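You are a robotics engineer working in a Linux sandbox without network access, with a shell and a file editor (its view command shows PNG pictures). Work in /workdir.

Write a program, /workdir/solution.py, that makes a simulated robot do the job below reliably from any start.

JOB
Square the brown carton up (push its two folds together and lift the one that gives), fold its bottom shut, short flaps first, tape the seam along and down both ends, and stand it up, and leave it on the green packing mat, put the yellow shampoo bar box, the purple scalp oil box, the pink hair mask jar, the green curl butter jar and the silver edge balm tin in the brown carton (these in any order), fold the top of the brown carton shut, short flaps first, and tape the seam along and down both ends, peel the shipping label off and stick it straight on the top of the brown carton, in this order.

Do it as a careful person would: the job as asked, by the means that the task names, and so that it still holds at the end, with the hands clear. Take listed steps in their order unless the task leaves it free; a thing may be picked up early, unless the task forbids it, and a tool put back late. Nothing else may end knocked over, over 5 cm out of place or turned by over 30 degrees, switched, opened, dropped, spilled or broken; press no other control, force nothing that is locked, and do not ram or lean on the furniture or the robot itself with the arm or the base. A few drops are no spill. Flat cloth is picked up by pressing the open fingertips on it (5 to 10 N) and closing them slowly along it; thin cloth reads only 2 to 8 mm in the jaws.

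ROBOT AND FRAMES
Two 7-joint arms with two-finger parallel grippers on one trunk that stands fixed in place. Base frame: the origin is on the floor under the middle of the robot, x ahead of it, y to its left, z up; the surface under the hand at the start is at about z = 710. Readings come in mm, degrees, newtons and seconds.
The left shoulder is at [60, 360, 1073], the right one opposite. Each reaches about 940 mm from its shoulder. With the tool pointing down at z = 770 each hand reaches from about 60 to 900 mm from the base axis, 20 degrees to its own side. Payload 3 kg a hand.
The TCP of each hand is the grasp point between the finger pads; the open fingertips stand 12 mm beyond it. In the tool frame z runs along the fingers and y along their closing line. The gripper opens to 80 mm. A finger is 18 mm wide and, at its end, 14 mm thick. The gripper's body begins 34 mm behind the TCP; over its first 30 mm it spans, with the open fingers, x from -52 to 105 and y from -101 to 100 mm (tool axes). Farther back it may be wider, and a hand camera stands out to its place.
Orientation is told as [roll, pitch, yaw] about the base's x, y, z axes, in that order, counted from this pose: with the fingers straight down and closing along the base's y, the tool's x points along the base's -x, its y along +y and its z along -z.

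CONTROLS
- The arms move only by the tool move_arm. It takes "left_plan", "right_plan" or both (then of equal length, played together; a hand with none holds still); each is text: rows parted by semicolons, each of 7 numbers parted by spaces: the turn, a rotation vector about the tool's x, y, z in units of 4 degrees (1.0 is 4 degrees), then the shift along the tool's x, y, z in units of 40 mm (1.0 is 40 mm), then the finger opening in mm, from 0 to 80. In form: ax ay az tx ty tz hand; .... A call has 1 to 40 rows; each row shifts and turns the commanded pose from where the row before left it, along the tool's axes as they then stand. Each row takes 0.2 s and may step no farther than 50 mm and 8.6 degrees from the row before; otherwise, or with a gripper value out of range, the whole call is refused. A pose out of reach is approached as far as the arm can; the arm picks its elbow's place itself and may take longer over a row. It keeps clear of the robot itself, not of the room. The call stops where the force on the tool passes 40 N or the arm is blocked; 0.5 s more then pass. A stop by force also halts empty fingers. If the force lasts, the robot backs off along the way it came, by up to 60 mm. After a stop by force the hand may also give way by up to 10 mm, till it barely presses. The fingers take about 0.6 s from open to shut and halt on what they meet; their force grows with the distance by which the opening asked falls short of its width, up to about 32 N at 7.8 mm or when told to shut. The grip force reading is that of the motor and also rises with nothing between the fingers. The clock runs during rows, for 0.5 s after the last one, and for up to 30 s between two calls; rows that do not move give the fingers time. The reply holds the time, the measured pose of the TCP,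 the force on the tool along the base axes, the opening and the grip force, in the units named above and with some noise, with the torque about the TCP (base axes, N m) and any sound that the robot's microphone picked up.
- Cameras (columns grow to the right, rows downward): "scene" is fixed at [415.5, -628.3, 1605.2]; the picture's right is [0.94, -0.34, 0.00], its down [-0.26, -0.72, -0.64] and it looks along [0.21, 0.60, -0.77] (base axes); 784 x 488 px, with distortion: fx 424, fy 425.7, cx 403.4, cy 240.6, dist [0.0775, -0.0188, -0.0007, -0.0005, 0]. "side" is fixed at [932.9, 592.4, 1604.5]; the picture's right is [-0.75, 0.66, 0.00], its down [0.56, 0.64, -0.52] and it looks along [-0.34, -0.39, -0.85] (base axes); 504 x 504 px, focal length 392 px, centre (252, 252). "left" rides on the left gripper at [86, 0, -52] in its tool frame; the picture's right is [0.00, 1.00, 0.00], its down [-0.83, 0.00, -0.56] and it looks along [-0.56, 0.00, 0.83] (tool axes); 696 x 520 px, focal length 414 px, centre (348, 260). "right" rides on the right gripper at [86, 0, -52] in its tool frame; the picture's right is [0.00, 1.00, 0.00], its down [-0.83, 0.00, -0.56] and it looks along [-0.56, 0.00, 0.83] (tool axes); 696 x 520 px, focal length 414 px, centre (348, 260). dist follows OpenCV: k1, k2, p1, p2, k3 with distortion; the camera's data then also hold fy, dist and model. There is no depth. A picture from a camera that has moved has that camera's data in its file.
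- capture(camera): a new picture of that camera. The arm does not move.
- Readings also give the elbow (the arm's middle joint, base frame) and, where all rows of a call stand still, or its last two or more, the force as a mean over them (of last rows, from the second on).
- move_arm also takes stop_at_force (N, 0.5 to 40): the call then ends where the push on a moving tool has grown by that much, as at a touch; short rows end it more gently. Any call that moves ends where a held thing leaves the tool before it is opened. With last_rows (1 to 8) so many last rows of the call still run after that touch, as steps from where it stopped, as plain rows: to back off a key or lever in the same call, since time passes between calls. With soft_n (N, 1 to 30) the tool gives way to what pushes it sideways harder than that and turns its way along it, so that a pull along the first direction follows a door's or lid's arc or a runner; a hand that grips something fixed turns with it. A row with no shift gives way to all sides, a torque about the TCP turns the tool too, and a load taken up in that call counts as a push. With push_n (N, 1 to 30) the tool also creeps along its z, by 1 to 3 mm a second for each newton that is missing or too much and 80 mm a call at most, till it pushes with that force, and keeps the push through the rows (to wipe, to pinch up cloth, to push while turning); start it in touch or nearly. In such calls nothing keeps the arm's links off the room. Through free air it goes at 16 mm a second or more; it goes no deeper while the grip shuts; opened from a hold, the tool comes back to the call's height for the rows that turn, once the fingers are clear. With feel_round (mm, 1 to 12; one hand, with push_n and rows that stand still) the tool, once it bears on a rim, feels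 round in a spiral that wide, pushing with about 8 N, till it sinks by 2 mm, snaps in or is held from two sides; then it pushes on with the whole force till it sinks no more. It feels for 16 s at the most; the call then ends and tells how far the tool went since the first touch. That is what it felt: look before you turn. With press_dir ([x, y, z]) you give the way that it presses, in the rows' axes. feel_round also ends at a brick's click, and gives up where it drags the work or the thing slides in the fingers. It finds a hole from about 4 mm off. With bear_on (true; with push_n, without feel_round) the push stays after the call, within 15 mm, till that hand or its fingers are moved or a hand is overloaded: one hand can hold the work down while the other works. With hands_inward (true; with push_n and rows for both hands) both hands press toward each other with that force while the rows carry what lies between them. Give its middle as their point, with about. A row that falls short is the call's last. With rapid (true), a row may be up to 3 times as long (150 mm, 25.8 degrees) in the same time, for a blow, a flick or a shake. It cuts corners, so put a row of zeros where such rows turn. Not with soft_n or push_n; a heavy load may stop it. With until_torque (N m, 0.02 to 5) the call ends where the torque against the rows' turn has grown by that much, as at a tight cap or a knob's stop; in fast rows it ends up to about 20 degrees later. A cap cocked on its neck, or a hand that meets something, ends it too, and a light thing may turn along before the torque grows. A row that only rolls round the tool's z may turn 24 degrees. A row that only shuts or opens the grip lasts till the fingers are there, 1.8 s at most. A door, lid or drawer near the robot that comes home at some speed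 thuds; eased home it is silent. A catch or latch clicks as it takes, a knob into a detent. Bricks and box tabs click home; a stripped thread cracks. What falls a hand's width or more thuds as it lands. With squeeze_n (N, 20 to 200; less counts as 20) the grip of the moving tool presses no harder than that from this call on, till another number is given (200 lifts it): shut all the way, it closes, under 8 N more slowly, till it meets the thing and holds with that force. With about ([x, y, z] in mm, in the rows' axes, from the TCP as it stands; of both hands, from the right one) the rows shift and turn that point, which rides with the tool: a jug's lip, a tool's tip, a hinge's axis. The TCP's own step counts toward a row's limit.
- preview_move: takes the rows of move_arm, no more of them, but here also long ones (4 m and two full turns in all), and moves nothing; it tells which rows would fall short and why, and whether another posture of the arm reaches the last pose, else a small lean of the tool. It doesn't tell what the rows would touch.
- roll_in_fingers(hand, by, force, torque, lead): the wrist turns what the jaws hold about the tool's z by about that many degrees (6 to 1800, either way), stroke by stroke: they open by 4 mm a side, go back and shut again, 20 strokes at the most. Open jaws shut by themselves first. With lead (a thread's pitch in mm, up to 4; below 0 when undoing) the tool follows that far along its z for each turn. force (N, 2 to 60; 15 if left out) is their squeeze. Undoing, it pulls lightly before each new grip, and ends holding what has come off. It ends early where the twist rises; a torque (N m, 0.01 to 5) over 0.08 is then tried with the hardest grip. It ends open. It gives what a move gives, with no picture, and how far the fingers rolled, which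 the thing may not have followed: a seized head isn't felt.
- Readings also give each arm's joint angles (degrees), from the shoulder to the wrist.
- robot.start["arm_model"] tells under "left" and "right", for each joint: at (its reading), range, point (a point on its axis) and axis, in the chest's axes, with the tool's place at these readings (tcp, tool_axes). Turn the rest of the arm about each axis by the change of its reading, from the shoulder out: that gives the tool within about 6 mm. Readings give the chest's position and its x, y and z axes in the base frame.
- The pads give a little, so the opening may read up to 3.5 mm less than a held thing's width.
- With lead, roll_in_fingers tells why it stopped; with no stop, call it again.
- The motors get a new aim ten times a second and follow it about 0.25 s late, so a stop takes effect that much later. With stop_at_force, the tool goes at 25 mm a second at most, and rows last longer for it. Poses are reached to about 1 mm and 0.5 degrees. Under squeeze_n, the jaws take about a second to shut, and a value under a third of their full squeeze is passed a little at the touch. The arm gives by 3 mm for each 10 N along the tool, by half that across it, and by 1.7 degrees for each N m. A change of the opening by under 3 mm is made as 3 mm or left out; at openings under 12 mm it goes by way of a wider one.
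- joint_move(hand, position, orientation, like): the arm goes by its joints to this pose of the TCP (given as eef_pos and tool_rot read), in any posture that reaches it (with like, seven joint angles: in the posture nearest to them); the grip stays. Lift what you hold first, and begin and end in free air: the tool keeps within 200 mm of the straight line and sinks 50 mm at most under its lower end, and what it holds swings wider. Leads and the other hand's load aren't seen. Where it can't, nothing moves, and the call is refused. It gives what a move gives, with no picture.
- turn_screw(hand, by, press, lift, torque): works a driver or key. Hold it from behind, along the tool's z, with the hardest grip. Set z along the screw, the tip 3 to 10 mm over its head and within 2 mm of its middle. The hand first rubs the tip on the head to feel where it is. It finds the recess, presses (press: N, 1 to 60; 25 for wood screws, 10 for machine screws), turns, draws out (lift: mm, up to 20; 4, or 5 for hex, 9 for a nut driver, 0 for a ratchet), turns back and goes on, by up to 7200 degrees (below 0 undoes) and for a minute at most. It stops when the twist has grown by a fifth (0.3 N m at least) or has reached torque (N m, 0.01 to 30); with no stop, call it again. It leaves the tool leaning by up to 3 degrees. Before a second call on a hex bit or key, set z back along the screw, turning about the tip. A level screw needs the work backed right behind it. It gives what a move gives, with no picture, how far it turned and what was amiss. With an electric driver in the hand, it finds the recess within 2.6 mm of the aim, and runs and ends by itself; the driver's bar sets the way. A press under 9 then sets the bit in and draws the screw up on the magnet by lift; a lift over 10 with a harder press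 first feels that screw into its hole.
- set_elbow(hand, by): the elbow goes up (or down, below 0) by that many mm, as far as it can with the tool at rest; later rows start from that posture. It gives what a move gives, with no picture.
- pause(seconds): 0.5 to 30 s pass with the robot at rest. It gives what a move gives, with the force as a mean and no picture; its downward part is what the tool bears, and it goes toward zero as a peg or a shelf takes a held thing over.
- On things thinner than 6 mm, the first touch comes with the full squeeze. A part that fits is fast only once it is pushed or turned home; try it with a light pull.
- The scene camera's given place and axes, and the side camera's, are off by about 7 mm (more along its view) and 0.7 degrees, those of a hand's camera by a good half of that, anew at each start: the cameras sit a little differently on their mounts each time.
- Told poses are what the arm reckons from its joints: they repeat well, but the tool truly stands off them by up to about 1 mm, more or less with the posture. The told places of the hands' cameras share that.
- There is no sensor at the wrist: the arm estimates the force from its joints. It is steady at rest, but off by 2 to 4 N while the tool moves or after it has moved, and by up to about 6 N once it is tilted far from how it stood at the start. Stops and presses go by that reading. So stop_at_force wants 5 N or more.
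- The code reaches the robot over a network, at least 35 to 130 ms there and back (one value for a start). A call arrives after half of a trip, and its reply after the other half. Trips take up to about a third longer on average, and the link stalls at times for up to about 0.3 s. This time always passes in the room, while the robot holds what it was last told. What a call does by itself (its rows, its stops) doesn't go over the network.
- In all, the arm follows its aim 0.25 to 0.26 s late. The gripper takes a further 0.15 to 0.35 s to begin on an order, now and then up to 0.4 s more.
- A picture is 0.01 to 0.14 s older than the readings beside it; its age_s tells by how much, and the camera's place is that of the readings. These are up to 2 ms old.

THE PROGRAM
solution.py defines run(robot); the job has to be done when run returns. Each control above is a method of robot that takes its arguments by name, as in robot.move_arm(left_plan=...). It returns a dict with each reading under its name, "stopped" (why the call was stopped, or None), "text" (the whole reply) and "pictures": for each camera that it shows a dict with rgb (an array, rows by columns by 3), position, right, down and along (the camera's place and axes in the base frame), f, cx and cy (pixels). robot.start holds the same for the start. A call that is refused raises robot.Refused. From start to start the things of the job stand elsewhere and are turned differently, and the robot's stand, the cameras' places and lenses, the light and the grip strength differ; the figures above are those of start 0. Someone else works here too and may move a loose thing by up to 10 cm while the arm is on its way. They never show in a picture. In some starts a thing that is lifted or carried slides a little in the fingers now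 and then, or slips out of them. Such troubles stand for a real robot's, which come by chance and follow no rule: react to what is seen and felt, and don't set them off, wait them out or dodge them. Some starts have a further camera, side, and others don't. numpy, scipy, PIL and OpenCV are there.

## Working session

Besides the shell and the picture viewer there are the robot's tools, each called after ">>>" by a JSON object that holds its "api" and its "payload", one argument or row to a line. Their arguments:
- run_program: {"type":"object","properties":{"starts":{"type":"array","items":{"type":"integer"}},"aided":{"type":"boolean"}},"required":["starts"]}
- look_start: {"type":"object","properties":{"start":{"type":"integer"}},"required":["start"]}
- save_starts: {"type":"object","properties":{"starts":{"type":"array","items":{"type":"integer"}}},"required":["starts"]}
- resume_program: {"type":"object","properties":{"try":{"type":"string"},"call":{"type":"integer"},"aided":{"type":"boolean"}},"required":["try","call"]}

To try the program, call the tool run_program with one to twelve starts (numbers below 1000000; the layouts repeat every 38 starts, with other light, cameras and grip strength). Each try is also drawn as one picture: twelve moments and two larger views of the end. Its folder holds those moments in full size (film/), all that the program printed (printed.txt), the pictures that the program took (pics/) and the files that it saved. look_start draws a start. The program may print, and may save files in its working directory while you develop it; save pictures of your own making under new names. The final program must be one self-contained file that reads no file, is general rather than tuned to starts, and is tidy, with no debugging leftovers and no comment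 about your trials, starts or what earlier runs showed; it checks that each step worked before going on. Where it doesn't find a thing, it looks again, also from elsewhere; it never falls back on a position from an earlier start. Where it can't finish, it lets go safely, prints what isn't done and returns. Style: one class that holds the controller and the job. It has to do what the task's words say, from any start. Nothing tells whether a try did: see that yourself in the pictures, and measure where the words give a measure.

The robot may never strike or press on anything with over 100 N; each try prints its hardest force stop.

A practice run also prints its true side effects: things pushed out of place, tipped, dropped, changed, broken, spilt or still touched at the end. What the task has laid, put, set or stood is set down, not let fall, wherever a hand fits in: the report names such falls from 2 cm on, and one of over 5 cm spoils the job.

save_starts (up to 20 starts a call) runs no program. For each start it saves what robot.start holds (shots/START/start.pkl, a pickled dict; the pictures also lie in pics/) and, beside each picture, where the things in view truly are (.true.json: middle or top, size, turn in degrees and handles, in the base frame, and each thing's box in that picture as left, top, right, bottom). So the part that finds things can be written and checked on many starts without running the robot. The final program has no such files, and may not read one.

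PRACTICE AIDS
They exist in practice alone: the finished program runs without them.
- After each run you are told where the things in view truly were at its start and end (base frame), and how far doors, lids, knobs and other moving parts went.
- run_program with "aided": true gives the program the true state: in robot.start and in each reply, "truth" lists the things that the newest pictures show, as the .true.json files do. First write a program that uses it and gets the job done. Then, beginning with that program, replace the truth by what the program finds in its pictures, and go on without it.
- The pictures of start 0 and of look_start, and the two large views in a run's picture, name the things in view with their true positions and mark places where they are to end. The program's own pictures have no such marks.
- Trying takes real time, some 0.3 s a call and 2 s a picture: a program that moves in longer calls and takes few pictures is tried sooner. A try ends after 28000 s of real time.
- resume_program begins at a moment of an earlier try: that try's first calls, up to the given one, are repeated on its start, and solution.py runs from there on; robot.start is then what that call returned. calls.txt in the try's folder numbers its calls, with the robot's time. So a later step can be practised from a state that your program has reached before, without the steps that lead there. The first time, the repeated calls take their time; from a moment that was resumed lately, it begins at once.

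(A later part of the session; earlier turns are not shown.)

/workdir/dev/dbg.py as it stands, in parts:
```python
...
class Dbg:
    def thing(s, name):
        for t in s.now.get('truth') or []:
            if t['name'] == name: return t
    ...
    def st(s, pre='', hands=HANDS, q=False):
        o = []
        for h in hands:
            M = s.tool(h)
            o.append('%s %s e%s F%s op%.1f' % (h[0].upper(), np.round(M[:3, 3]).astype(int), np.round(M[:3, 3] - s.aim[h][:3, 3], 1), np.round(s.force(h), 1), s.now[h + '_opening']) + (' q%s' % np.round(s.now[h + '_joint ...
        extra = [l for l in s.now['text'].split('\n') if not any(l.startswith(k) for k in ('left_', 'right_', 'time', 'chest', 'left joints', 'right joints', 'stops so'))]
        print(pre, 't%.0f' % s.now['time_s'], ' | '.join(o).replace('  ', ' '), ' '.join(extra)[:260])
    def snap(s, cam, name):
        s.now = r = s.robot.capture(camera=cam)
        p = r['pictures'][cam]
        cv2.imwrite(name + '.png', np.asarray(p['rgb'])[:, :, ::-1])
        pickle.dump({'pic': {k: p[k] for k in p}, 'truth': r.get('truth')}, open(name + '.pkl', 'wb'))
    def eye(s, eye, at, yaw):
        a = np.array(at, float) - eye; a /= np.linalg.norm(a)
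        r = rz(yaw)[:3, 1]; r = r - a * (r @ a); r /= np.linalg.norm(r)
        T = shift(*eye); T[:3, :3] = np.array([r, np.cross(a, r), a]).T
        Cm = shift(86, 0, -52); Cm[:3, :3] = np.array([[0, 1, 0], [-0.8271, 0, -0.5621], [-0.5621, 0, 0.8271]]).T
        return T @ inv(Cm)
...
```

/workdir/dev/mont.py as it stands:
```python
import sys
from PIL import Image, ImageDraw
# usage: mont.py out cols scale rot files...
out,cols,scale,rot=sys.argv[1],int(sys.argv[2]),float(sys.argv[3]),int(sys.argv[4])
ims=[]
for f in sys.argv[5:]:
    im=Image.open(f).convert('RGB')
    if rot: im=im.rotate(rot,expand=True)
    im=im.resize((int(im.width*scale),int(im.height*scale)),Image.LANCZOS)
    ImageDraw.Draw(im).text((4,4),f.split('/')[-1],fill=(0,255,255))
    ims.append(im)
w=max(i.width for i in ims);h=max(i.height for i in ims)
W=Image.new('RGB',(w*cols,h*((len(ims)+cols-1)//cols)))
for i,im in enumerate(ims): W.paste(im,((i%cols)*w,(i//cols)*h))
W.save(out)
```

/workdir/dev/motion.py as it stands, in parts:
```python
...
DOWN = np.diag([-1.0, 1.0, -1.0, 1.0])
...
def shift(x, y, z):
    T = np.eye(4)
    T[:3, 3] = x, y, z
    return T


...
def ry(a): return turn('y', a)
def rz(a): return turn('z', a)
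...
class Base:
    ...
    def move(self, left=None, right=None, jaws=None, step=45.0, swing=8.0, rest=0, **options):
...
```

>>> {"api": "resume_program", "payload": {
  "try": "046_start0",
  "call": 358,
  "aided": true
}}

```text
start 0: the program ran to its end; ended at 666 s after 34 calls; force stops 1, the hardest at 58 N; side effects: none; picture: runs/047_start0/film.png
truly, at the start (base frame, mm): brown carton middle [675.0, 123.0, 714.0], turned -85.0 degrees; green packing mat top [660.0, 55.0, 712.0], turned -90.0 degrees; yellow shampoo bar box middle [687.0, 489.0, 725.0], turned -23.0 degrees; brown carton inside top [631.0, 119.0, 790.0], turned -85.0 degrees; purple scalp oil box middle [729.0, 384.0, 727.0], turned -65.0 degrees; pink hair mask jar middle [592.0, 341.0, 731.0], turned 34.0 degrees; green curl butter jar middle [403.0, 332.0, 731.0], turned 111.0 degrees; silver edge balm tin middle [920.0, 211.0, 724.0], turned 70.0 degrees; shipping label middle [706.0, -417.0, 785.0], turned -95.0 degrees; brown carton back bottom flap middle [600.0, -34.0, 723.0], turned to 0.0 degrees (shut 90.0, open 0.0); brown carton right bottom flap middle [607.0, -64.0, 716.0], turned to -0.0 degrees (shut 90.0, open 0.0); brown carton back wall middle [689.0, -26.0, 723.0], turned to 178.0 degrees (shut 90.0, open 0.0); brown carton front bottom flap middle [586.0, 115.0, 714.0], turned to 0.0 degrees (shut 90.0, open 0.0); brown carton right wall middle [692.0, -56.0, 716.0], turned to 2.0 degrees (shut 90.0, open 0.0); brown carton left bottom flap middle [588.0, 146.0, 720.0], turned to 0.0 degrees (shut 90.0, open 0.0); red tape gun middle [620.0, -250.0, 739.0], turned 0.0 degrees
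truly, at the end (base frame, mm): brown carton middle [615.0, -32.0, 764.0], turned -179.0 degrees; yellow shampoo bar box middle [548.0, 51.0, 734.0], turned 90.0 degrees; pink hair mask jar middle [616.0, 52.0, 736.0], turned 140.0 degrees; green curl butter jar middle [553.0, 52.0, 770.0], turned -157.0 degrees; shipping label middle [706.0, -417.0, 785.0], turned -95.0 degrees; red tape gun middle [622.0, -250.0, 739.0], turned 0.0 degrees; brown carton back top flap middle [607.0, 83.0, 815.0], turned to 90.3 degrees (shut 90.0, open 0.0); label feeder middle [731.0, -419.0, 747.0], turned -95.0 degrees; brown carton back wall middle [607.0, 121.0, 764.0], turned to 92.5 degrees (shut 90.0, open 0.0); brown carton front top flap middle [615.0, 6.0, 815.0], turned to 90.3 degrees (shut 90.0, open 0.0); brown carton right top flap middle [542.0, 45.0, 811.0], turned to 90.0 degrees (shut 90.0, open 0.0); brown carton left top flap middle [680.0, 44.0, 811.0], turned to 90.0 degrees (shut 90.0, open 0.0); brown carton right wall middle [504.0, 43.0, 764.0], turned to 87.5 degrees (shut 90.0, open 0.0); brown carton front bottom flap middle [615.0, 6.0, 714.0], turned to 90.0 degrees (shut 90.0, open 0.0); brown carton left wall middle [718.0, 46.0, 764.0], turned to 87.5 degrees (shut 90.0, open 0.0); brown carton right bottom flap middle [542.0, 45.0, 717.0], turned to 89.7 degrees (shut 90.0, open 0.0)
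truly, parts that move: brown carton back bottom flap turns from 90 (shut) to 0 (open) degrees: 0 at the start, 0 to 90 on the way, 90 at the end; brown carton right bottom flap turns from 90 (shut) to 0 (open) degrees: -0 at the start, -0 to 89.7 on the way, 89.7 at the end; brown carton back wall turns from 90 (shut) to 0 (open) degrees: 178 at the start, 92.5 to 178 on the way, 92.5 at the end; brown carton front bottom flap turns from 90 (shut) to 0 (open) degrees: 0 at the start, 0 to 90 on the way, 90 at the end; brown carton right wall turns from 90 (shut) to 0 (open) degrees: 2 at the start, 2 to 87.5 on the way, 87.5 at the end; brown carton left bottom flap turns from 90 (shut) to 0 (open) degrees: 0 at the start, 0 to 89.7 on the way, 89.7 at the end; brown carton right top flap turns from 90 (shut) to 0 (open) degrees: -83.1 at the start, -83.1 to 103.1 on the way, 90 at the end; brown carton front top flap turns from 90 (shut) to 0 (open) degrees: -15 at the start, -15.5 to 90.3 on the way, 90.3 at the end
0 ltf=90 rbf=90 rtf=90 rw=88
(90, 9.5, 35) t631 R [ 510  40 1010] e[0. 0. 0.] F[-2. -1.4 -5.5] op21.8 heard: rip, rip stopped in row 21 (left hand): the force on the tool passed its limit at 58 N (the readings are from after the stop) (hand on the other arm); the commanded pose is now the measured one
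    M [0.18, 0.25, -0.15] [0.7, 0.5, 1.0]
   F  ([612.0, -31.0, 764.0], -180.0, 90) btf=90 fbf=90 ftf=90 ltf=90 rbf=90 rtf=90 rw=88
hold t636 L [641 60 831] e[-2.1 -2.7 7.6] F[-6.7 3.1 19.8] op80.1 | R [ 511  40 1011] e[0.1 1. 1.1] F[-1.8 -0.7 -4. ] op21.8 
(122, -10, 52) t642 R [364 46 946] e[1. 0.9 0.6] F[-1.7 -0.2 -5. ] op21.8 
    M [0.21, 0.23, -0.11] [-5.9, 2.6, 19.5]
(113, -50, 52) t644 R [372 46 905] e[-0.1 0.9 -0.7] F[-5.4 0.7 -4.3] op22.1 
    M [0.18, 0.86, -0.19] [-2.6, 2.0, 17.5]
   F  ([614.0, -32.0, 764.0], -179.0, 90) btf=90 fbf=90 ftf=90 ltf=90 rbf=90 rtf=90 rw=88
(113, -50, 47) t646 R [384 46 915] e[-0.7 0.8 -0.4] F[-7.7 -1.1 -6.9] op22.1 heard: snap
    M [0.29, 1.07, -0.42] [-0.9, 0.7, 16.9]
(113, -50, 42) t648 R [398 46 925] e[-0.8 0.8 -0.3] F[-8.6 0.1 -4.9] op22.4 
    M [0.26, 1.01, -0.32] [-0.4, 0.6, 17.0]
(114, -50, 37) t649 R [410 47 933] e[-1.2 1.2 -0.1] F[-9.1 -0.3 -3.5] op22.4 
    M [0.06, 1.06, -0.44] [-0.4, 0.6, 16.9]
(170, -40, 37) t652 R [357 46 942] e[ 1.5 0.4 -0.2] F[-2.1 -0.3 -5. ] op22.4 
    M [0.36, 0.17, -0.16] [-0.8, 0.8, 17.3]
   F  ([615.0, -32.0, 764.0], -179.0, 90) btf=90 fbf=90 ftf=90 ltf=90 rbf=90 rtf=90 rw=88
   T  C[615.0, -32.0, 764.0] y-179.0 t90 G[623.0, -250.0, 769.0] y0.0 t13 btf=90.3 bw=92.5 fbf=90.0 ftf=90.3 ltf=90.0 rbf=89.7 rtf=90.0 rw=87.5
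down t663 R [ 580 -266 741] e[0. 0. 0.] F[-1.6 -0.1 -5.3] op21.8 stopped in row 5 (right hand): the force on the tool changed by as much as was asked; the commanded pose now lies on the row's line, as far along as the tool got
   T  C[615.0, -32.0, 764.0] y-179.0 t90 G[622.0, -250.0, 739.0] y0.0 t0 btf=90.3 bw=92.5 fbf=90.0 ftf=90.3 ltf=90.0 lw=87.5 rtf=90.0 rw=87.5
   C [611.   44.5 764. ] -179.0 87.5
[{'name': 'shipping label', 'centre': [706.0, -417.0, 785.0], 'size': [76.0, 114.0, 0.0], 'yaw': -95.0, 'tilt': 0, 'foot_top_z': [784.0, 786.0]}, {'name': 'red tape gun', 'centre': [622.0, -250.0, 739.0], 'size': [307.0, 125.0, 58.0], 'yaw': 0.0, 'tilt': 0, 'foot_top_z': [710.0, 768.0], 'handles': [[529.0, -268.0, 739.0]]}, {'name': 'label feeder', 'centre': [731.0, -419.0, 747.0], 'size': [120.0, 118.0, 75.0], 'yaw': -95.0, 'tilt': 0, 'foot_top_z': [710.0, 785.0]}]
```

```bash
cd /workdir && tail -3 runs/047_start0/calls.txt | cut -c1-150
cat > dev/e41.py <<'EOF'
class X(Base, Dbg): pass
def run(robot):
    b = X(robot); b.showlabel = 1
    b.jaws = {'left': 80, 'right': 44}
    F = shift(706, -417, 785) @ rz(-5)
    C = shift(611, 44.5, 820.5) @ rz(1)
    def low(F, x, z, w, t=55): return F @ shift(x, 0, z) @ ry(t - 90) @ shift(w / 2, 0, 12) @ rz(-90) @ DOWN
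    def lab(): 
        t = b.thing('shipping label'); print('     L', t and (t['centre'], t['yaw'], t['tilt'], t['foot_top_z']))
    b.move(b.eye([640, -130, 900], [680, -417, 790], -90), low(F, -66, 100, 40), jaws={'right': 40}); b.st('over', q=True)
    b.move(right=[low(F, -66, -16, 40), low(F, -47, -16, 40)], step=12); b.st('under', ['right'], q=True); b.snap('left', 'a0'); lab()
    b.move(right=low(F, -43, 4, 40), step=6); b.st('raised', ['right']); b.snap('left', 'a1'); lab()
    for w in (28, 16, 0):
        b.move(right=low(F, -43, 4, w), step=4, jaws={'right': w})
    b.move(jaws={'right': 0}, rest=3); b.st('shut', ['right']); b.snap('left', 'a2'); b.snap('right', 'r2'); lab()
    for k, (x, z) in enumerate(((-34, 25), (-20, 50), (0, 80), (0, 120))):
        b.move(right=low(F, x, z, 0), step=6); b.st('peel', ['right']); b.snap('left', 'a%d' % (3 + k)); lab()
EOF
cat dev/motion.py dev/dbg.py dev/e41.py > solution.py
```

```text
390 664.0 s move_arm
391 665.9 s move_arm
392 666.0 s capture
```

>>> {"api": "resume_program", "payload": {
  "try": "047_start0",
  "call": 392,
  "aided": true
}}

```text
start 0: the program ran to its end; ended at 688 s after 19 calls; force stops 1, the hardest at 58 N; side effects: pk label is still touched; picture: runs/048_start0/film.png
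truly, at the start (base frame, mm): brown carton middle [675.0, 123.0, 714.0], turned -85.0 degrees; green packing mat top [660.0, 55.0, 712.0], turned -90.0 degrees; yellow shampoo bar box middle [687.0, 489.0, 725.0], turned -23.0 degrees; brown carton inside top [631.0, 119.0, 790.0], turned -85.0 degrees; purple scalp oil box middle [729.0, 384.0, 727.0], turned -65.0 degrees; pink hair mask jar middle [592.0, 341.0, 731.0], turned 34.0 degrees; green curl butter jar middle [403.0, 332.0, 731.0], turned 111.0 degrees; silver edge balm tin middle [920.0, 211.0, 724.0], turned 70.0 degrees; shipping label middle [706.0, -417.0, 785.0], turned -95.0 degrees; brown carton back bottom flap middle [600.0, -34.0, 723.0], turned to 0.0 degrees (shut 90.0, open 0.0); brown carton right bottom flap middle [607.0, -64.0, 716.0], turned to -0.0 degrees (shut 90.0, open 0.0); brown carton back wall middle [689.0, -26.0, 723.0], turned to 178.0 degrees (shut 90.0, open 0.0); brown carton front bottom flap middle [586.0, 115.0, 714.0], turned to 0.0 degrees (shut 90.0, open 0.0); brown carton right wall middle [692.0, -56.0, 716.0], turned to 2.0 degrees (shut 90.0, open 0.0); brown carton left bottom flap middle [588.0, 146.0, 720.0], turned to 0.0 degrees (shut 90.0, open 0.0); red tape gun middle [620.0, -250.0, 739.0], turned 0.0 degrees
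truly, at the end (base frame, mm): brown carton middle [615.0, -32.0, 764.0], turned -179.0 degrees; shipping label middle [725.0, -418.0, 868.0], turned -95.0 degrees; red tape gun middle [622.0, -250.0, 739.0], turned 0.0 degrees; label feeder middle [731.0, -419.0, 747.0], turned -95.0 degrees; brown carton front top flap middle [615.0, 6.0, 815.0], turned to 90.3 degrees (shut 90.0, open 0.0); brown carton left top flap middle [680.0, 44.0, 811.0], turned to 90.0 degrees (shut 90.0, open 0.0); brown carton left wall middle [718.0, 46.0, 764.0], turned to 87.5 degrees (shut 90.0, open 0.0); brown carton back top flap middle [607.0, 83.0, 815.0], turned to 90.3 degrees (shut 90.0, open 0.0); carton leaflet middle [961.0, -69.0, 843.0], turned -90.0 degrees; brown carton back wall middle [607.0, 121.0, 764.0], turned to 92.5 degrees (shut 90.0, open 0.0)
truly, parts that move: brown carton back bottom flap turns from 90 (shut) to 0 (open) degrees: 0 at the start, 0 to 0 on the way, 0 at the end; brown carton right bottom flap turns from 90 (shut) to 0 (open) degrees: -0 at the start, -0 to -0 on the way, -0 at the end; brown carton back wall turns from 90 (shut) to 0 (open) degrees: 178 at the start, 92.5 to 178 on the way, 92.5 at the end; brown carton front bottom flap turns from 90 (shut) to 0 (open) degrees: 0 at the start, 0 to 0 on the way, 0 at the end; brown carton right wall turns from 90 (shut) to 0 (open) degrees: 2 at the start, 2 to 87.5 on the way, 87.5 at the end; brown carton left bottom flap turns from 90 (shut) to 0 (open) degrees: 0 at the start, 0 to 0 on the way, 0 at the end; brown carton back top flap turns from 90 (shut) to 0 (open) degrees: 51.2 at the start, 51.2 to 90.3 on the way, 90.3 at the end; brown carton front top flap turns from 90 (shut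) to 0 (open) degrees: 52.8 at the start, 52.8 to 90.3 on the way, 90.3 at the end
over t670 L [ 651 -230 906] e[-0.6 -0. -0.7] F[1.5 2.3 1.2] op80.1 q[ 13 63 44 72 -24 30 -37] | R [ 650 -411 905] e[ 0.4 1.1 -1.7] F[ 1.3 0.1 -1.9] op39.8 q[-14 20 18 135 46 -13 48] 
under t673 R [ 668 -412 788] e[-0.2 1.2 -1.8] F[ 0. -0.4 -0.7] op39.8 q[-17 40 17 128 23 -24 64] 
     L ([706.0, -417.0, 785.0], -95.0, 0, [784.0, 786.0])
raised t675 R [ 673 -413 808] e[ 0.2 1. -2.3] F[ 0.4 -1.3 -1.8] op39.8 
     L ([708.0, -417.0, 794.0], -95.0, 0, [785.0, 803.0])
shut t680 R [ 663 -412 808] e[6.5 1. 9.4] F[ 9.6 -0.6 19.1] op1.4 
     L ([696.0, -416.0, 814.0], -95.0, 52, [785.0, 844.0])
peel t682 R [ 666 -412 818] e[ 0.6 1.3 -1.5] F[-0.5 -1.4 1.1] op0.0 
     L ([712.0, -417.0, 804.0], -95.0, 9, [785.0, 822.0])
peel t684 R [ 680 -414 843] e[ 0.3 1.1 -1.5] F[-0.1 -0.4 -1. ] op0.3 
     L ([722.0, -418.0, 816.0], -95.0, 33, [785.0, 848.0])
peel t686 R [ 699 -416 873] e[ 0.2 0.7 -2. ] F[ 1.2 -0.1 -1.5] op0.3 
     L ([731.0, -419.0, 831.0], -95.0, 58, [785.0, 877.0])
peel t688 R [ 699 -415 913] e[ 0.2 1.5 -1.8] F[-0.7 -0.9 -3.4] op0.3 
     L ([725.0, -418.0, 868.0], -95.0, 63, [818.0, 917.0])
```

```bash
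cd /workdir/runs/048_start0 && python3 - <<'EOF'
from PIL import Image
ims=[Image.open(f'a{k}.png').rotate(180).crop((170,60,560,400)) for k in range(7)]+[Image.open('r2.png').resize((390,291))]
W=Image.new('RGB',(390*4,680))
for i,im in enumerate(ims): W.paste(im,((i%4)*390,(i//4)*340))
W.save('/workdir/v/m.png')
EOF
```

```text
(no output)
```

View /workdir/v/m.png

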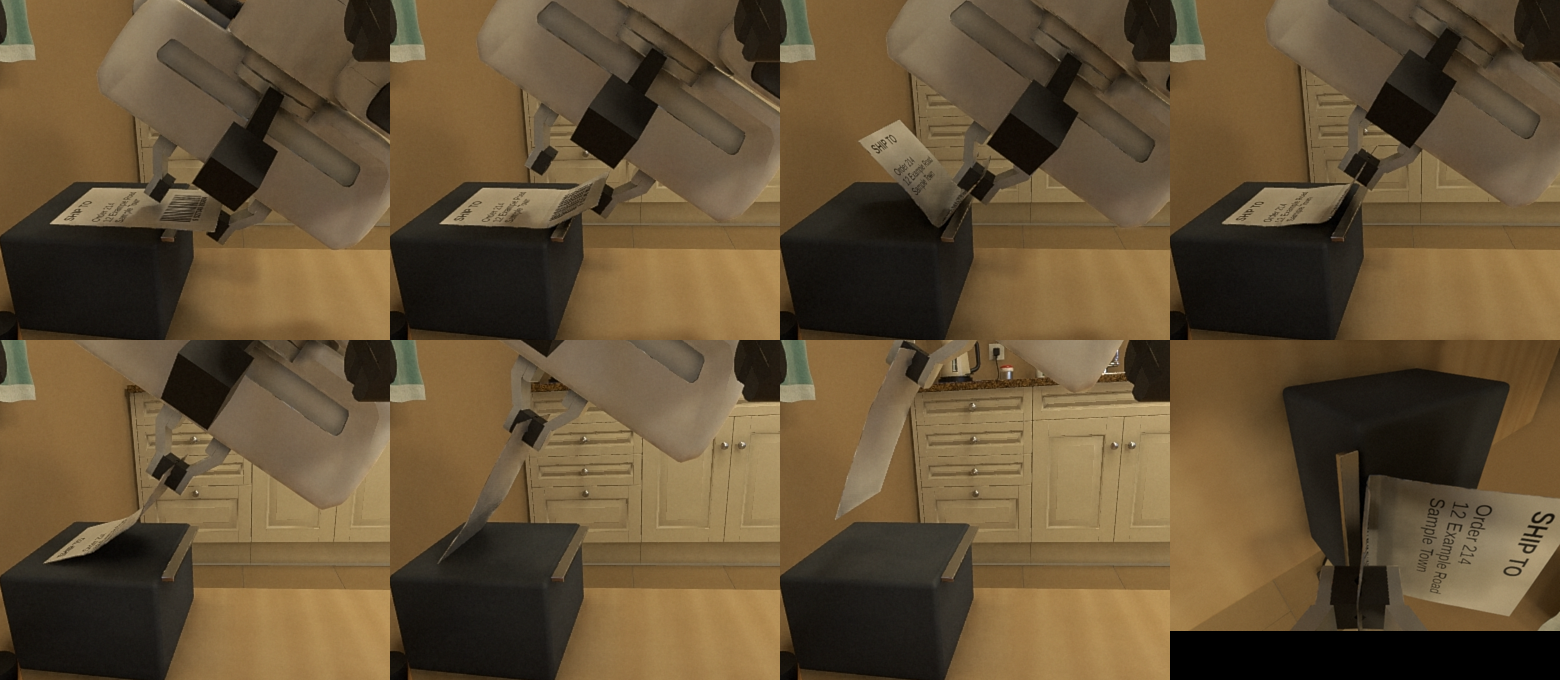

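```bash
cd /workdir && cat > dev/e42.py <<'EOF'
class X(Base, Dbg): pass
def run(robot):
    b = X(robot); b.showlabel = 1
    b.jaws = {'left': 80, 'right': 44}
    F = shift(706, -417, 785) @ rz(-5)
    C = shift(611, 44.5, 820.5) @ rz(1) @ shift(0, -34, 0)
    def low(F, x, z, w, t=55): return F @ shift(x, 0, z) @ ry(t - 90) @ shift(w / 2, 0, 12) @ rz(-90) @ DOWN
    def lab(): 
        t = b.thing('shipping label'); print('     L', t and (t['centre'], t['yaw'], t['tilt'], t['foot_top_z']))
    b.move(b.eye([600, 300, 900], [600, 0, 830], -90), low(F, -66, 100, 40), jaws={'right': 40}); b.st('over', q=True)
    b.move(right=[low(F, -66, -16, 40), low(F, -47, -16, 40), low(F, -43, 4, 40), low(F, -35, 22, 40)], step=8); b.st('raised', ['right'])
    for w in (20, 0):
        b.move(right=low(F, -35, 22, w), step=4, jaws={'right': w})
    b.move(jaws={'right': 0}, rest=2); b.st('shut', ['right'])
    b.move(right=[low(F, x, z, 0) for x, z in ((-20, 50), (0, 80), (0, 170))], step=10); b.st('peel', ['right']); b.snap('right', 'r0'); lab()
    b.move(right=[low(C, -10, 135, 0, 50), low(C, -10, 100, 0, 38)], step=25); b.st('over', ['right'], q=True); b.snap('left', 'a0'); b.snap('right', 'r1'); lab()
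    for k, (x, z) in enumerate(((-10, 72), (-25, 52), (-35, 30), (-39, 15))):
        b.move(right=low(C, x, z, 0, 38), step=5); b.st('lay', ['right'], q=True); b.snap('left', 'a%d' % (1 + k)); lab()
    b.move(right=low(C, -39, 15, 16, 38), jaws={'right': 16}, step=4, rest=2); b.snap('left', 'a5'); lab()
    b.move(right=low(C, -60, 15, 16, 38), step=4); b.st('out', ['right']); b.snap('left', 'a6'); lab()
    b.move(right=low(C, -90, 18, 16, 38), step=4); b.st('out', ['right']); b.snap('left', 'a7'); lab()
EOF
cat dev/motion.py dev/dbg.py dev/e42.py > solution.py
```

```text
(no output)
```

>>> {"api": "resume_program", "payload": {
  "try": "047_start0",
  "call": 392,
  "aided": true
}}

```text
start 0: the program ran to its end; ended at 701 s after 24 calls; force stops 0; side effects: none; picture: runs/049_start0/film.png
truly, at the start (base frame, mm): brown carton middle [675.0, 123.0, 714.0], turned -85.0 degrees; green packing mat top [660.0, 55.0, 712.0], turned -90.0 degrees; yellow shampoo bar box middle [687.0, 489.0, 725.0], turned -23.0 degrees; brown carton inside top [631.0, 119.0, 790.0], turned -85.0 degrees; purple scalp oil box middle [729.0, 384.0, 727.0], turned -65.0 degrees; pink hair mask jar middle [592.0, 341.0, 731.0], turned 34.0 degrees; green curl butter jar middle [403.0, 332.0, 731.0], turned 111.0 degrees; silver edge balm tin middle [920.0, 211.0, 724.0], turned 70.0 degrees; shipping label middle [706.0, -417.0, 785.0], turned -95.0 degrees; brown carton back bottom flap middle [600.0, -34.0, 723.0], turned to 0.0 degrees (shut 90.0, open 0.0); brown carton right bottom flap middle [607.0, -64.0, 716.0], turned to -0.0 degrees (shut 90.0, open 0.0); brown carton back wall middle [689.0, -26.0, 723.0], turned to 178.0 degrees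 (shut 90.0, open 0.0); brown carton front bottom flap middle [586.0, 115.0, 714.0], turned to 0.0 degrees (shut 90.0, open 0.0); brown carton right wall middle [692.0, -56.0, 716.0], turned to 2.0 degrees (shut 90.0, open 0.0); brown carton left bottom flap middle [588.0, 146.0, 720.0], turned to 0.0 degrees (shut 90.0, open 0.0); red tape gun middle [620.0, -250.0, 739.0], turned 0.0 degrees
truly, at the end (base frame, mm): brown carton middle [616.0, -32.0, 764.0], turned -179.0 degrees; shipping label middle [614.0, 11.0, 817.0], turned -88.0 degrees; brown carton right top flap middle [543.0, 46.0, 811.0], turned to 89.9 degrees (shut 90.0, open 0.0); brown carton right wall middle [505.0, 44.0, 764.0], turned to 87.5 degrees (shut 90.0, open 0.0); brown carton front top flap middle [615.0, 7.0, 815.0], turned to 90.2 degrees (shut 90.0, open 0.0); brown carton back top flap middle [608.0, 84.0, 815.0], turned to 90.2 degrees (shut 90.0, open 0.0); brown carton back wall middle [607.0, 122.0, 764.0], turned to 92.5 degrees (shut 90.0, open 0.0); brown carton left top flap middle [680.0, 44.0, 811.0], turned to 89.9 degrees (shut 90.0, open 0.0); brown carton left wall middle [718.0, 47.0, 764.0], turned to 87.5 degrees (shut 90.0, open 0.0); red tape gun middle [622.0, -250.0, 739.0], turned 0.0 degrees; carton leaflet middle [961.0, -69.0, 843.0], turned -90.0 degrees
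truly, parts that move: brown carton back bottom flap turns from 90 (shut) to 0 (open) degrees: 0 at the start, 0 to 0 on the way, 0 at the end; brown carton right bottom flap turns from 90 (shut) to 0 (open) degrees: -0 at the start, -0 to -0 on the way, -0 at the end; brown carton back wall turns from 90 (shut) to 0 (open) degrees: 178 at the start, 92.5 to 178 on the way, 92.5 at the end; brown carton front bottom flap turns from 90 (shut) to 0 (open) degrees: 0 at the start, 0 to 0 on the way, 0 at the end; brown carton right wall turns from 90 (shut) to 0 (open) degrees: 2 at the start, 2 to 87.5 on the way, 87.5 at the end; brown carton left bottom flap turns from 90 (shut) to 0 (open) degrees: 0 at the start, 0 to 0 on the way, 0 at the end; brown carton back top flap turns from 90 (shut) to 0 (open) degrees: 90.3 at the start, 90.2 to 90.3 on the way, 90.2 at the end; brown carton front top flap turns from 90 (shut) to 0 (open) degrees: 90.3 at the start, 90.2 to 90.3 on the way, 90.2 at the end
over t669 L [600 202 920] e[-0.5 -0. -0. ] F[0.6 1.2 0.4] op80.1 q[-63 47 72 129 -2 32 -87] | R [ 650 -411 905] e[ 0.2 1.2 -1.7] F[ 1.2 -1.9 -1.2] op39.8 q[-14 20 18 135 46 -12 47] 
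raised t675 R [ 681 -414 828] e[ 0.5 0.8 -0.8] F[ 1. -0.8 -0.7] op39.8 
shut t679 R [ 666 -412 816] e[ 1.2 1.5 -0.3] F[ 2.8 0.6 -1.9] op0.3 
peel t683 R [ 700 -416 963] e[ 0.5 0.9 -1.4] F[-0.2 -0.4 -1. ] op0.3 
     L ([726.0, -420.0, 914.0], -95.0, 63, [864.0, 964.0])
over t688 R [592 11 929] e[-0.  0.9 0.8] F[-0.7 -2.7 -2.6] op0.3 q[ 99 50 -55 123 58 -8 96] 
     L ([632.0, 11.0, 888.0], -88.0, 50, [846.0, 930.0])
lay t690 R [592 10 901] e[0.2 0.3 1.2] F[ 0.2 -0.7 -0.3] op0.3 q[ 95 51 -49 122 58 -12 96] 
     L ([631.0, 10.0, 860.0], -88.0, 50, [818.0, 902.0])
lay t692 R [577 10 881] e[0.1 0.6 1. ] F[-0.8 -0.8 1.1] op0.3 q[ 94 51 -46 123 59 -15 97] 
     L ([625.0, 10.0, 849.0], -88.0, 35, [817.0, 881.0])
lay t693 R [567 10 859] e[0.1 0.4 1.3] F[ 0.1 -0.9 -0.8] op0.3 q[ 92 52 -42 123 59 -18 98] 
     L ([619.0, 10.0, 838.0], -88.0, 21, [817.0, 860.0])
lay t695 R [564 10 844] e[0.4 0.7 1.1] F[ 1. -1.7 0.2] op0.3 q[ 90 53 -40 122 59 -20 99] 
     L ([617.0, 10.0, 831.0], -88.0, 4, [817.0, 845.0])
     L ([616.0, 11.0, 831.0], -88.0, 15, [817.0, 846.0])
out t698 R [547 11 850] e[-0.3 1.6 1.3] F[-1.4 0.3 -2. ] op16.2 
     L ([614.0, 11.0, 817.0], -88.0, 0, [817.0, 817.0])
out t701 R [516 10 853] e[-0.9 1.3 1.2] F[-0.2 -0.9 0.3] op16.2 
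     L ([614.0, 11.0, 817.0], -88.0, 0, [817.0, 817.0])
```

```bash
cd /workdir/runs/049_start0 && python3 - <<'EOF'
from PIL import Image
ims=[Image.open(f'a{k}.png').rotate(180).crop((170,90,560,380)) for k in range(8)]+[Image.open(f).resize((390,291)) for f in ('r0.png','r1.png')]
W=Image.new('RGB',(390*4,290*3))
for i,im in enumerate(ims): W.paste(im,((i%4)*390,(i//4)*290))
W.save('/workdir/v/m.png')
EOF
```

```text
(no output)
```

View /workdir/v/m.png

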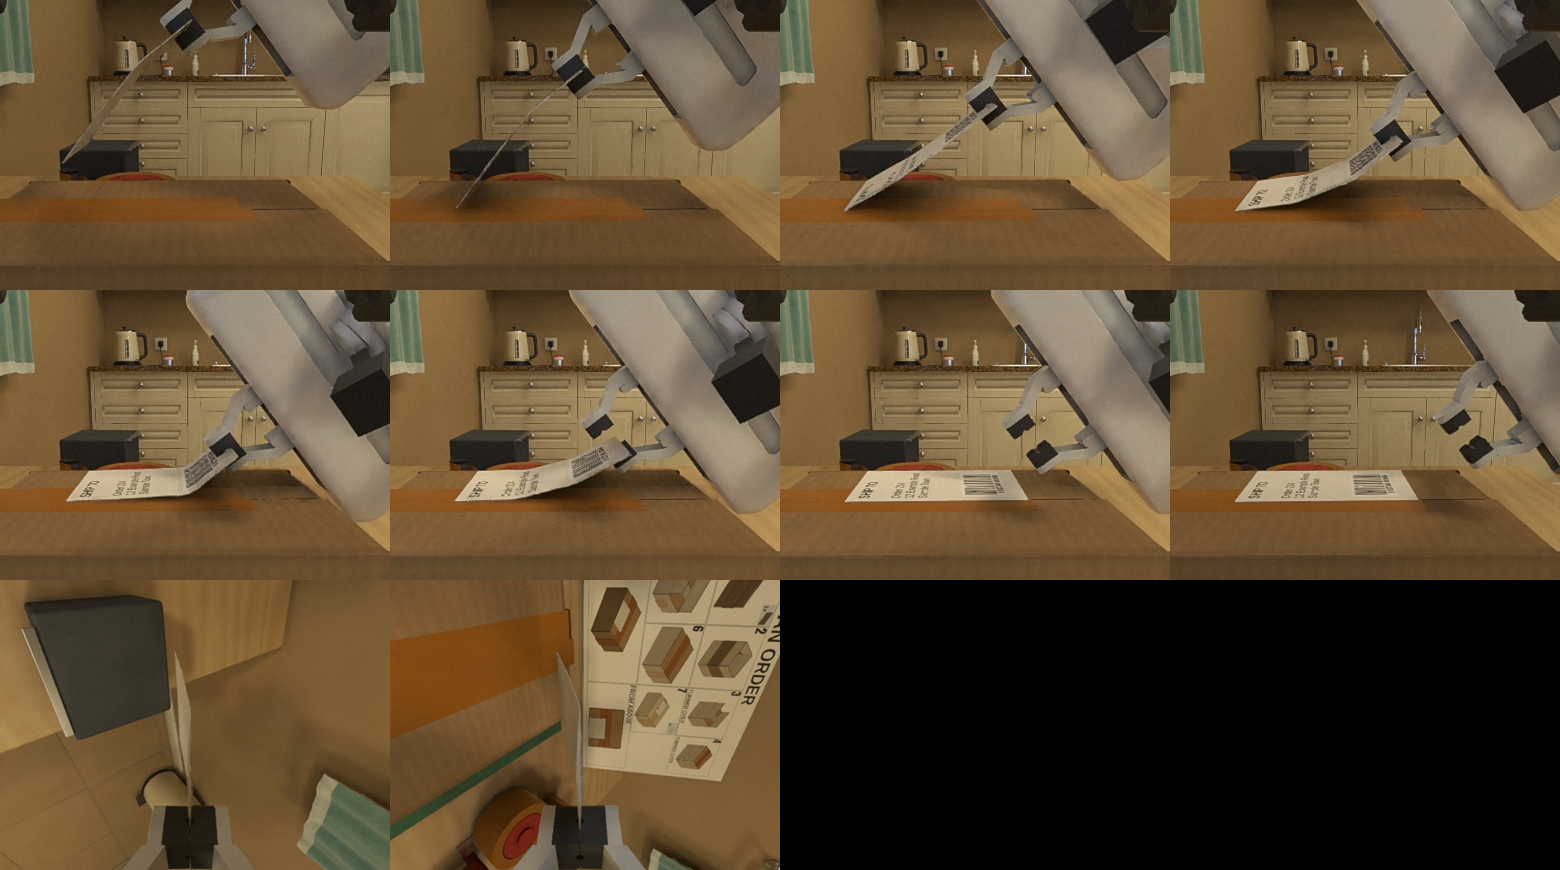

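```bash
cd /workdir/runs/ && grep -E "heard|^\(" 047_start0/printed.txt | cut -c1-170; ls 049_start0/film 047_start0/film; python3 /workdir/dev/mont.py /workdir/v/m.png 2 1.0 0 047_start0/s1.png 047_start0/s2.png 047_start0/s3.png 047_start0/c0.png
```

```text
(-126, -60) t615 R [770 46 939] e[0.3 0.1 0.5] F[-0.6 -1.2 -3.7] op21.8 
(-110, -60) t617 R [755 45 940] e[ 1.9 -0.9 0.9] F[ 3.2 -1.2 -4.9] op22.1 heard: rip
(-110, 13) t620 R [ 754  46 1012] e[0.4 0.3 0.3] F[-1.4 -0.8 -4.6] op21.8 heard: snap, rip
(0, 9.5) t624 R [ 644  46 1012] e[0.6 0.1 3.8] F[-0.1 0.7 5.3] op21.8 heard: rip, rip
(90, 9.5, 35) t631 R [ 510  40 1010] e[0. 0. 0.] F[-2. -1.4 -5.5] op21.8 heard: rip, rip stopped in row 21 (left hand): the force on the tool passed its limit at 58 N (th
(122, -10, 52) t642 R [364 46 946] e[1. 0.9 0.6] F[-1.7 -0.2 -5. ] op21.8 
(113, -50, 52) t644 R [372 46 905] e[-0.1 0.9 -0.7] F[-5.4 0.7 -4.3] op22.1 
(113, -50, 47) t646 R [384 46 915] e[-0.7 0.8 -0.4] F[-7.7 -1.1 -6.9] op22.1 heard: snap
(113, -50, 42) t648 R [398 46 925] e[-0.8 0.8 -0.3] F[-8.6 0.1 -4.9] op22.4 
(114, -50, 37) t649 R [410 47 933] e[-1.2 1.2 -0.1] F[-9.1 -0.3 -3.5] op22.4 
(170, -40, 37) t652 R [357 46 942] e[ 1.5 0.4 -0.2] F[-2.1 -0.3 -5. ] op22.4 
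047_start0/film:
00_512s.png
01_541s.png
02_541s.png
03_570s.png
04_570s.png
05_600s.png
06_600s.png
07_635s.png
08_635s.png
09_666s.png
10_666s.png
11_666s.png

049_start0/film:
00_666s.png
01_666s.png
02_666s.png
03_666s.png
04_666s.png
05_666s.png
06_666s.png
07_666s.png
08_666s.png
09_701s.png
10_701s.png
11_701s.png
```

View /workdir/v/m.png

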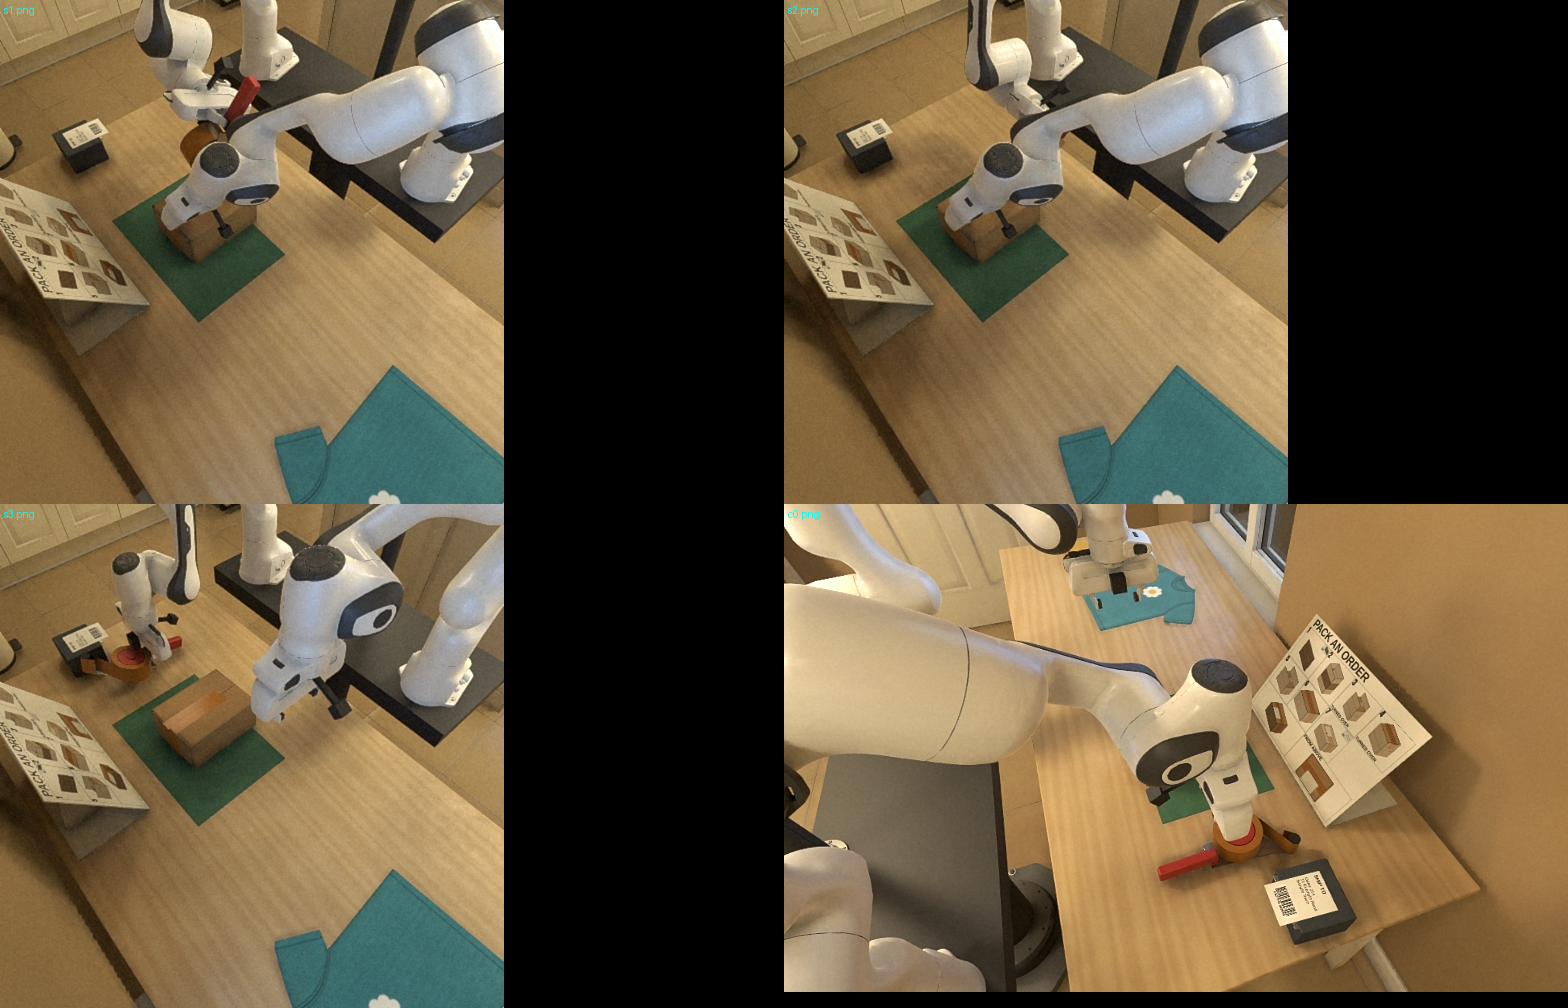

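```bash
cd /workdir && head -12 runs/047_start0/printed.txt | cut -c1-330; grep -E "heard" runs/03[2-6]_start0/printed.txt | sed 's/runs.//; s/_start0.printed.txt//' | cut -c1-150; cat > dev/e43.py <<'EOF'
class X(Base, Dbg): pass
def run(robot):
    b = X(robot)
    b.jaws = {'left': 80, 'right': 80}
    b.move(b.eye([611, 100, 1020], [611, 45, 815], -90)); b.snap('left', 'a0')
    b.move(b.eye([430, 200, 900], [500, 45, 770], -90)); b.snap('left', 'a1')
    b.move([b.eye([611, 200, 1020], [611, 45, 815], -90), b.eye([790, 200, 900], [720, 45, 770], -90)]); b.snap('left', 'a2')
EOF
cat dev/motion.py dev/dbg.py dev/e43.py > solution.py
```

```text
   C [608.5  45.5 764. ] -180.0 87.5
shut t602 R [ 577 -267 740] e[-0.7 0.2 0.5] F[ 0.8 -0.7 -1.3] op21.8 
roof t604 L [524 44 831] e[ 0.9 -1.3 8.4] F[-0.8 2.1 20.4] op36.1 
   F  ([612.0, -31.0, 764.0], -180.0, 90) btf=90 fbf=90 ftf=90 ltf=90 rbf=90 rtf=90 rw=88
up t610 L [524 44 831] e[ 0.9 -1.4 8.3] F[-0.6 2.4 20.5] op36.1 q[ 38 24 -8 130 -66 11 96] | R [ 793 -175 979] e[-0.1 -0.2 0.1] F[-1.8 -1.3 -5.3] op21.8 q[ 1 54 -4 72 92 93 54] 
near t613 L [524 44 831] e[ 0.9 -1.4 8.3] F[-1.  2.2 20.9] op36.1 q[ 38 24 -8 130 -66 10 96] | R [794 46 944] e[ 0.1 -0.  0.3] F[-1.3 1. -4.4] op21.8 q[15 66 3 57 97 75 56] 
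   T  C[612.0, -31.0, 764.0] y-180.0 t90 G[811.0, 46.0, 902.0] y81.0 t90 btf=90.3 bw=92.5 fbf=90.0 ftf=90.3 ltf=90.0 lw=87.5 rbf=89.7 rtf=90.0 rw=87.5
(-126, -60) t615 R [770 46 939] e[0.3 0.1 0.5] F[-0.6 -1.2 -3.7] op21.8 
    M [0.17, 0.09, 0.0] [-1.0, 2.4, 21.1]
(-110, -60) t617 R [755 45 940] e[ 1.9 -0.9 0.9] F[ 3.2 -1.2 -4.9] op22.1 heard: rip
    M [0.31, -0.85, -0.14] [-1.2, 2.5, 21.5]
(-110, 13) t620 R [ 754  46 1012] e[0.4 0.3 0.3] F[-1.4 -0.8 -4.6] op21.8 heard: snap, rip
032:u -106 z -30 t197 L [539 52 902] e[ 0. -2.5 9.5] F[-3.  2.2 20. ] op35.3 | R [ 762  56 1044] e[ 1.8 -1.3 1.2] F[ 4. -0.4 -4.8] op22.4 heard: rip
032:u -106 z 0 t199 L [539 52 902] e[ 0. -2.5 9.5] F[-3.  2.5 19.7] op35.3 | R [ 762  56 1074] e[ 1.5 -1.2 1.2] F[ 3.8 -1.6 -3.1] op22.4 heard: rip
032:u -102 z 6 t200 L [539 52 902] e[ 0.1 -2.5 9.5] F[-2.8 2.3 19.8] op35.3 | R [ 758  57 1081] e[ 1.6 -0.3 2.3] F[ 3.6 0.1 -2.1] op22.4 heard: rip
033:u -112 z -44 t197 R [ 768  54 1030] e[ 2.3 -1.3 0.9] F[ 3.4 -0.7 -3.7] op21.8 heard: rip
033:u -109 z -36 t200 R [ 766  54 1038] e[ 2.5 -0.9 0.8] F[ 3.7 0.7 -5.9] op22.1 heard: rip
033:u -106 z 0 t204 R [ 762  54 1074] e[ 2.2 -1.1 1.5] F[ 4.3 0.8 -3.5] op22.4 heard: rip
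033:u -96 z 13 t207 R [ 750  55 1088] e[ 0.4 -0.3 1.5] F[-1.9 1.2 -3. ] op21.8 heard: rip
033:u -70 z 11 t210 R [ 724  55 1087] e[0.3 0. 3.3] F[-0.6 0.7 2.6] op21.8 heard: rip
033:u -50 z 10 t211 R [ 705  56 1087] e[0.7 0.6 4.2] F[-1.6 0.8 6.8] op21.8 heard: rip
033:u -30 z 9 t213 R [ 685  55 1087] e[0.7 0.4 5.4] F[-2.4 0.5 7.7] op21.8 heard: rip
033:u 0 z 9 t215 R [ 655  56 1087] e[0.6 0.5 5.2] F[-0.7 1.5 7.1] op21.8 heard: rip
034:u 30 z 9 l 10 t226 R [ 592  55 1090] e[ 0.5 -1.2 4.5] F[-0.1 0.9 6. ] op21.8 heard: rip
034:u 60 z 9 l 22 t229 R [ 524  55 1086] e[ 1. -1.1 3.4] F[0.9 1.1 4.7] op21.8 heard: rip
034:u 90 z 9 l 35 t231 R [ 453  55 1072] e[ 0.7 -1.  2.6] F[-1.9 -1.6 2.2] op21.8 heard: rip, rip
034:u 104 z 9 l 45 t236 R [ 410  55 1056] e[ 0.1 -1.1 2.7] F[-3.1 -1.5 0.4] op22.1 heard: rip
034:u 112 z -30 l 55 t243 R [375 56 997] e[-1.3 -0.1 4.2] F[-2.7 -1.  5.3] op26.0 heard: rip
034:u 112 z -50 l 55 t244 R [375 56 978] e[-1.1 -0.  4.7] F[-4. -0.1 6.6] op28.8 heard: rip
034:u 112 z -68 l 48 t248 R [393 56 976] e[-0.9 -0.  5.5] F[-2.8 0.2 8.3] op32.5 heard: rip
034:u 112 z -68 l 30 t255 R [ 429  61 1009] e[0. 0. 0.] F[-1.8 -2.4 5.3] op32.5 heard: rip stopped in row 5 (right hand): the force on the tool passed
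034:u 150 z -68 l 30 t260 R [ 409  57 1005] e[1.8 1.4 7.1] F[ 1.1 0.5 16.6] op37.5 heard: rip
034:u 190 z -68 l 30 t262 R [ 370  57 1005] e[2.3 1.2 7.4] F[ 1.5 -1.2 16.1] op37.8 heard: rip
035:u 104 z 9 l 42 t236 R [ 418  55 1061] e[-0.1 -0.9 2.4] F[-2.9 0.2 -2.1] op22.1 heard: rip
035:u 116 z -12 l 52 t242 R [ 378  55 1018] e[-1.5 -0.6 0.5] F[-6.5 0.2 -5.4] op22.1 heard: rip
035:u 113 z -14 l 52 t244 R [ 381  55 1016] e[-1.8 -0.9 0.3] F[-5.9 0.2 -4.2] op22.1 heard: rip
035:u 113 z -50 l 52 t247 R [380 56 981] e[-2.3 -0.4 0.8] F[-5. -1.6 -4.6] op22.4 heard: rip
036:u 113 z -50 l 42 t250 R [ 407  55 1000] e[-2. -1.1 0.9] F[-7.5 -1.3 -3.6] op22.4 heard: snap
```

>>> {"api": "resume_program", "payload": {
  "try": "047_start0",
  "call": 392,
  "aided": true
}}

```text
start 0: the program ran to its end; ended at 674 s after 6 calls; force stops 0; side effects: none; picture: runs/050_start0/film.png
truly, at the start (base frame, mm): brown carton middle [675.0, 123.0, 714.0], turned -85.0 degrees; green packing mat top [660.0, 55.0, 712.0], turned -90.0 degrees; yellow shampoo bar box middle [687.0, 489.0, 725.0], turned -23.0 degrees; brown carton inside top [631.0, 119.0, 790.0], turned -85.0 degrees; purple scalp oil box middle [729.0, 384.0, 727.0], turned -65.0 degrees; pink hair mask jar middle [592.0, 341.0, 731.0], turned 34.0 degrees; green curl butter jar middle [403.0, 332.0, 731.0], turned 111.0 degrees; silver edge balm tin middle [920.0, 211.0, 724.0], turned 70.0 degrees; shipping label middle [706.0, -417.0, 785.0], turned -95.0 degrees; brown carton back bottom flap middle [600.0, -34.0, 723.0], turned to 0.0 degrees (shut 90.0, open 0.0); brown carton right bottom flap middle [607.0, -64.0, 716.0], turned to -0.0 degrees (shut 90.0, open 0.0); brown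 carton back wall middle [689.0, -26.0, 723.0], turned to 178.0 degrees (shut 90.0, open 0.0); brown carton front bottom flap middle [586.0, 115.0, 714.0], turned to 0.0 degrees (shut 90.0, open 0.0); brown carton right wall middle [692.0, -56.0, 716.0], turned to 2.0 degrees (shut 90.0, open 0.0); brown carton left bottom flap middle [588.0, 146.0, 720.0], turned to 0.0 degrees (shut 90.0, open 0.0); red tape gun middle [620.0, -250.0, 739.0], turned 0.0 degrees
truly, at the end (base frame, mm): brown carton middle [615.0, -32.0, 764.0], turned -179.0 degrees; shipping label middle [706.0, -417.0, 785.0], turned -95.0 degrees; brown carton left top flap middle [680.0, 44.0, 811.0], turned to 90.0 degrees (shut 90.0, open 0.0); brown carton left wall middle [718.0, 46.0, 764.0], turned to 87.5 degrees (shut 90.0, open 0.0); brown carton back top flap middle [607.0, 83.0, 815.0], turned to 90.3 degrees (shut 90.0, open 0.0); brown carton front top flap middle [615.0, 6.0, 815.0], turned to 90.3 degrees (shut 90.0, open 0.0); brown carton back wall middle [607.0, 121.0, 764.0], turned to 92.5 degrees (shut 90.0, open 0.0); brown carton right top flap middle [542.0, 45.0, 811.0], turned to 90.0 degrees (shut 90.0, open 0.0); red tape gun middle [622.0, -250.0, 739.0], turned 0.0 degrees; carton leaflet middle [961.0, -69.0, 843.0], turned -90.0 degrees; label feeder middle [731.0, -419.0, 747.0], turned -95.0 degrees
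truly, parts that move: brown carton back bottom flap turns from 90 (shut) to 0 (open) degrees: 0 at the start, 0 to 90 on the way, 90 at the end; brown carton right bottom flap turns from 90 (shut) to 0 (open) degrees: -0 at the start, -0 to -0 on the way, -0 at the end; brown carton back wall turns from 90 (shut) to 0 (open) degrees: 178 at the start, 92.5 to 178 on the way, 92.5 at the end; brown carton front bottom flap turns from 90 (shut) to 0 (open) degrees: 0 at the start, 0 to 0 on the way, 0 at the end; brown carton right wall turns from 90 (shut) to 0 (open) degrees: 2 at the start, 2 to 87.5 on the way, 87.5 at the end; brown carton left bottom flap turns from 90 (shut) to 0 (open) degrees: 0 at the start, 0 to 0 on the way, 0 at the end; brown carton back top flap turns from 90 (shut) to 0 (open) degrees: 90.3 at the start, 90.3 to 90.3 on the way, 90.3 at the end; brown carton front top flap turns from 90 (shut) to 0 (open) degrees: 90.3 at the start, 90.3 to 90.3 on the way, 90.3 at the end
```

```bash
cd /workdir/runs/050_start0 && python3 /workdir/dev/mont.py /workdir/v/m.png 3 0.8 180 a0.png a1.png a2.png
```

```text
(no output)
```

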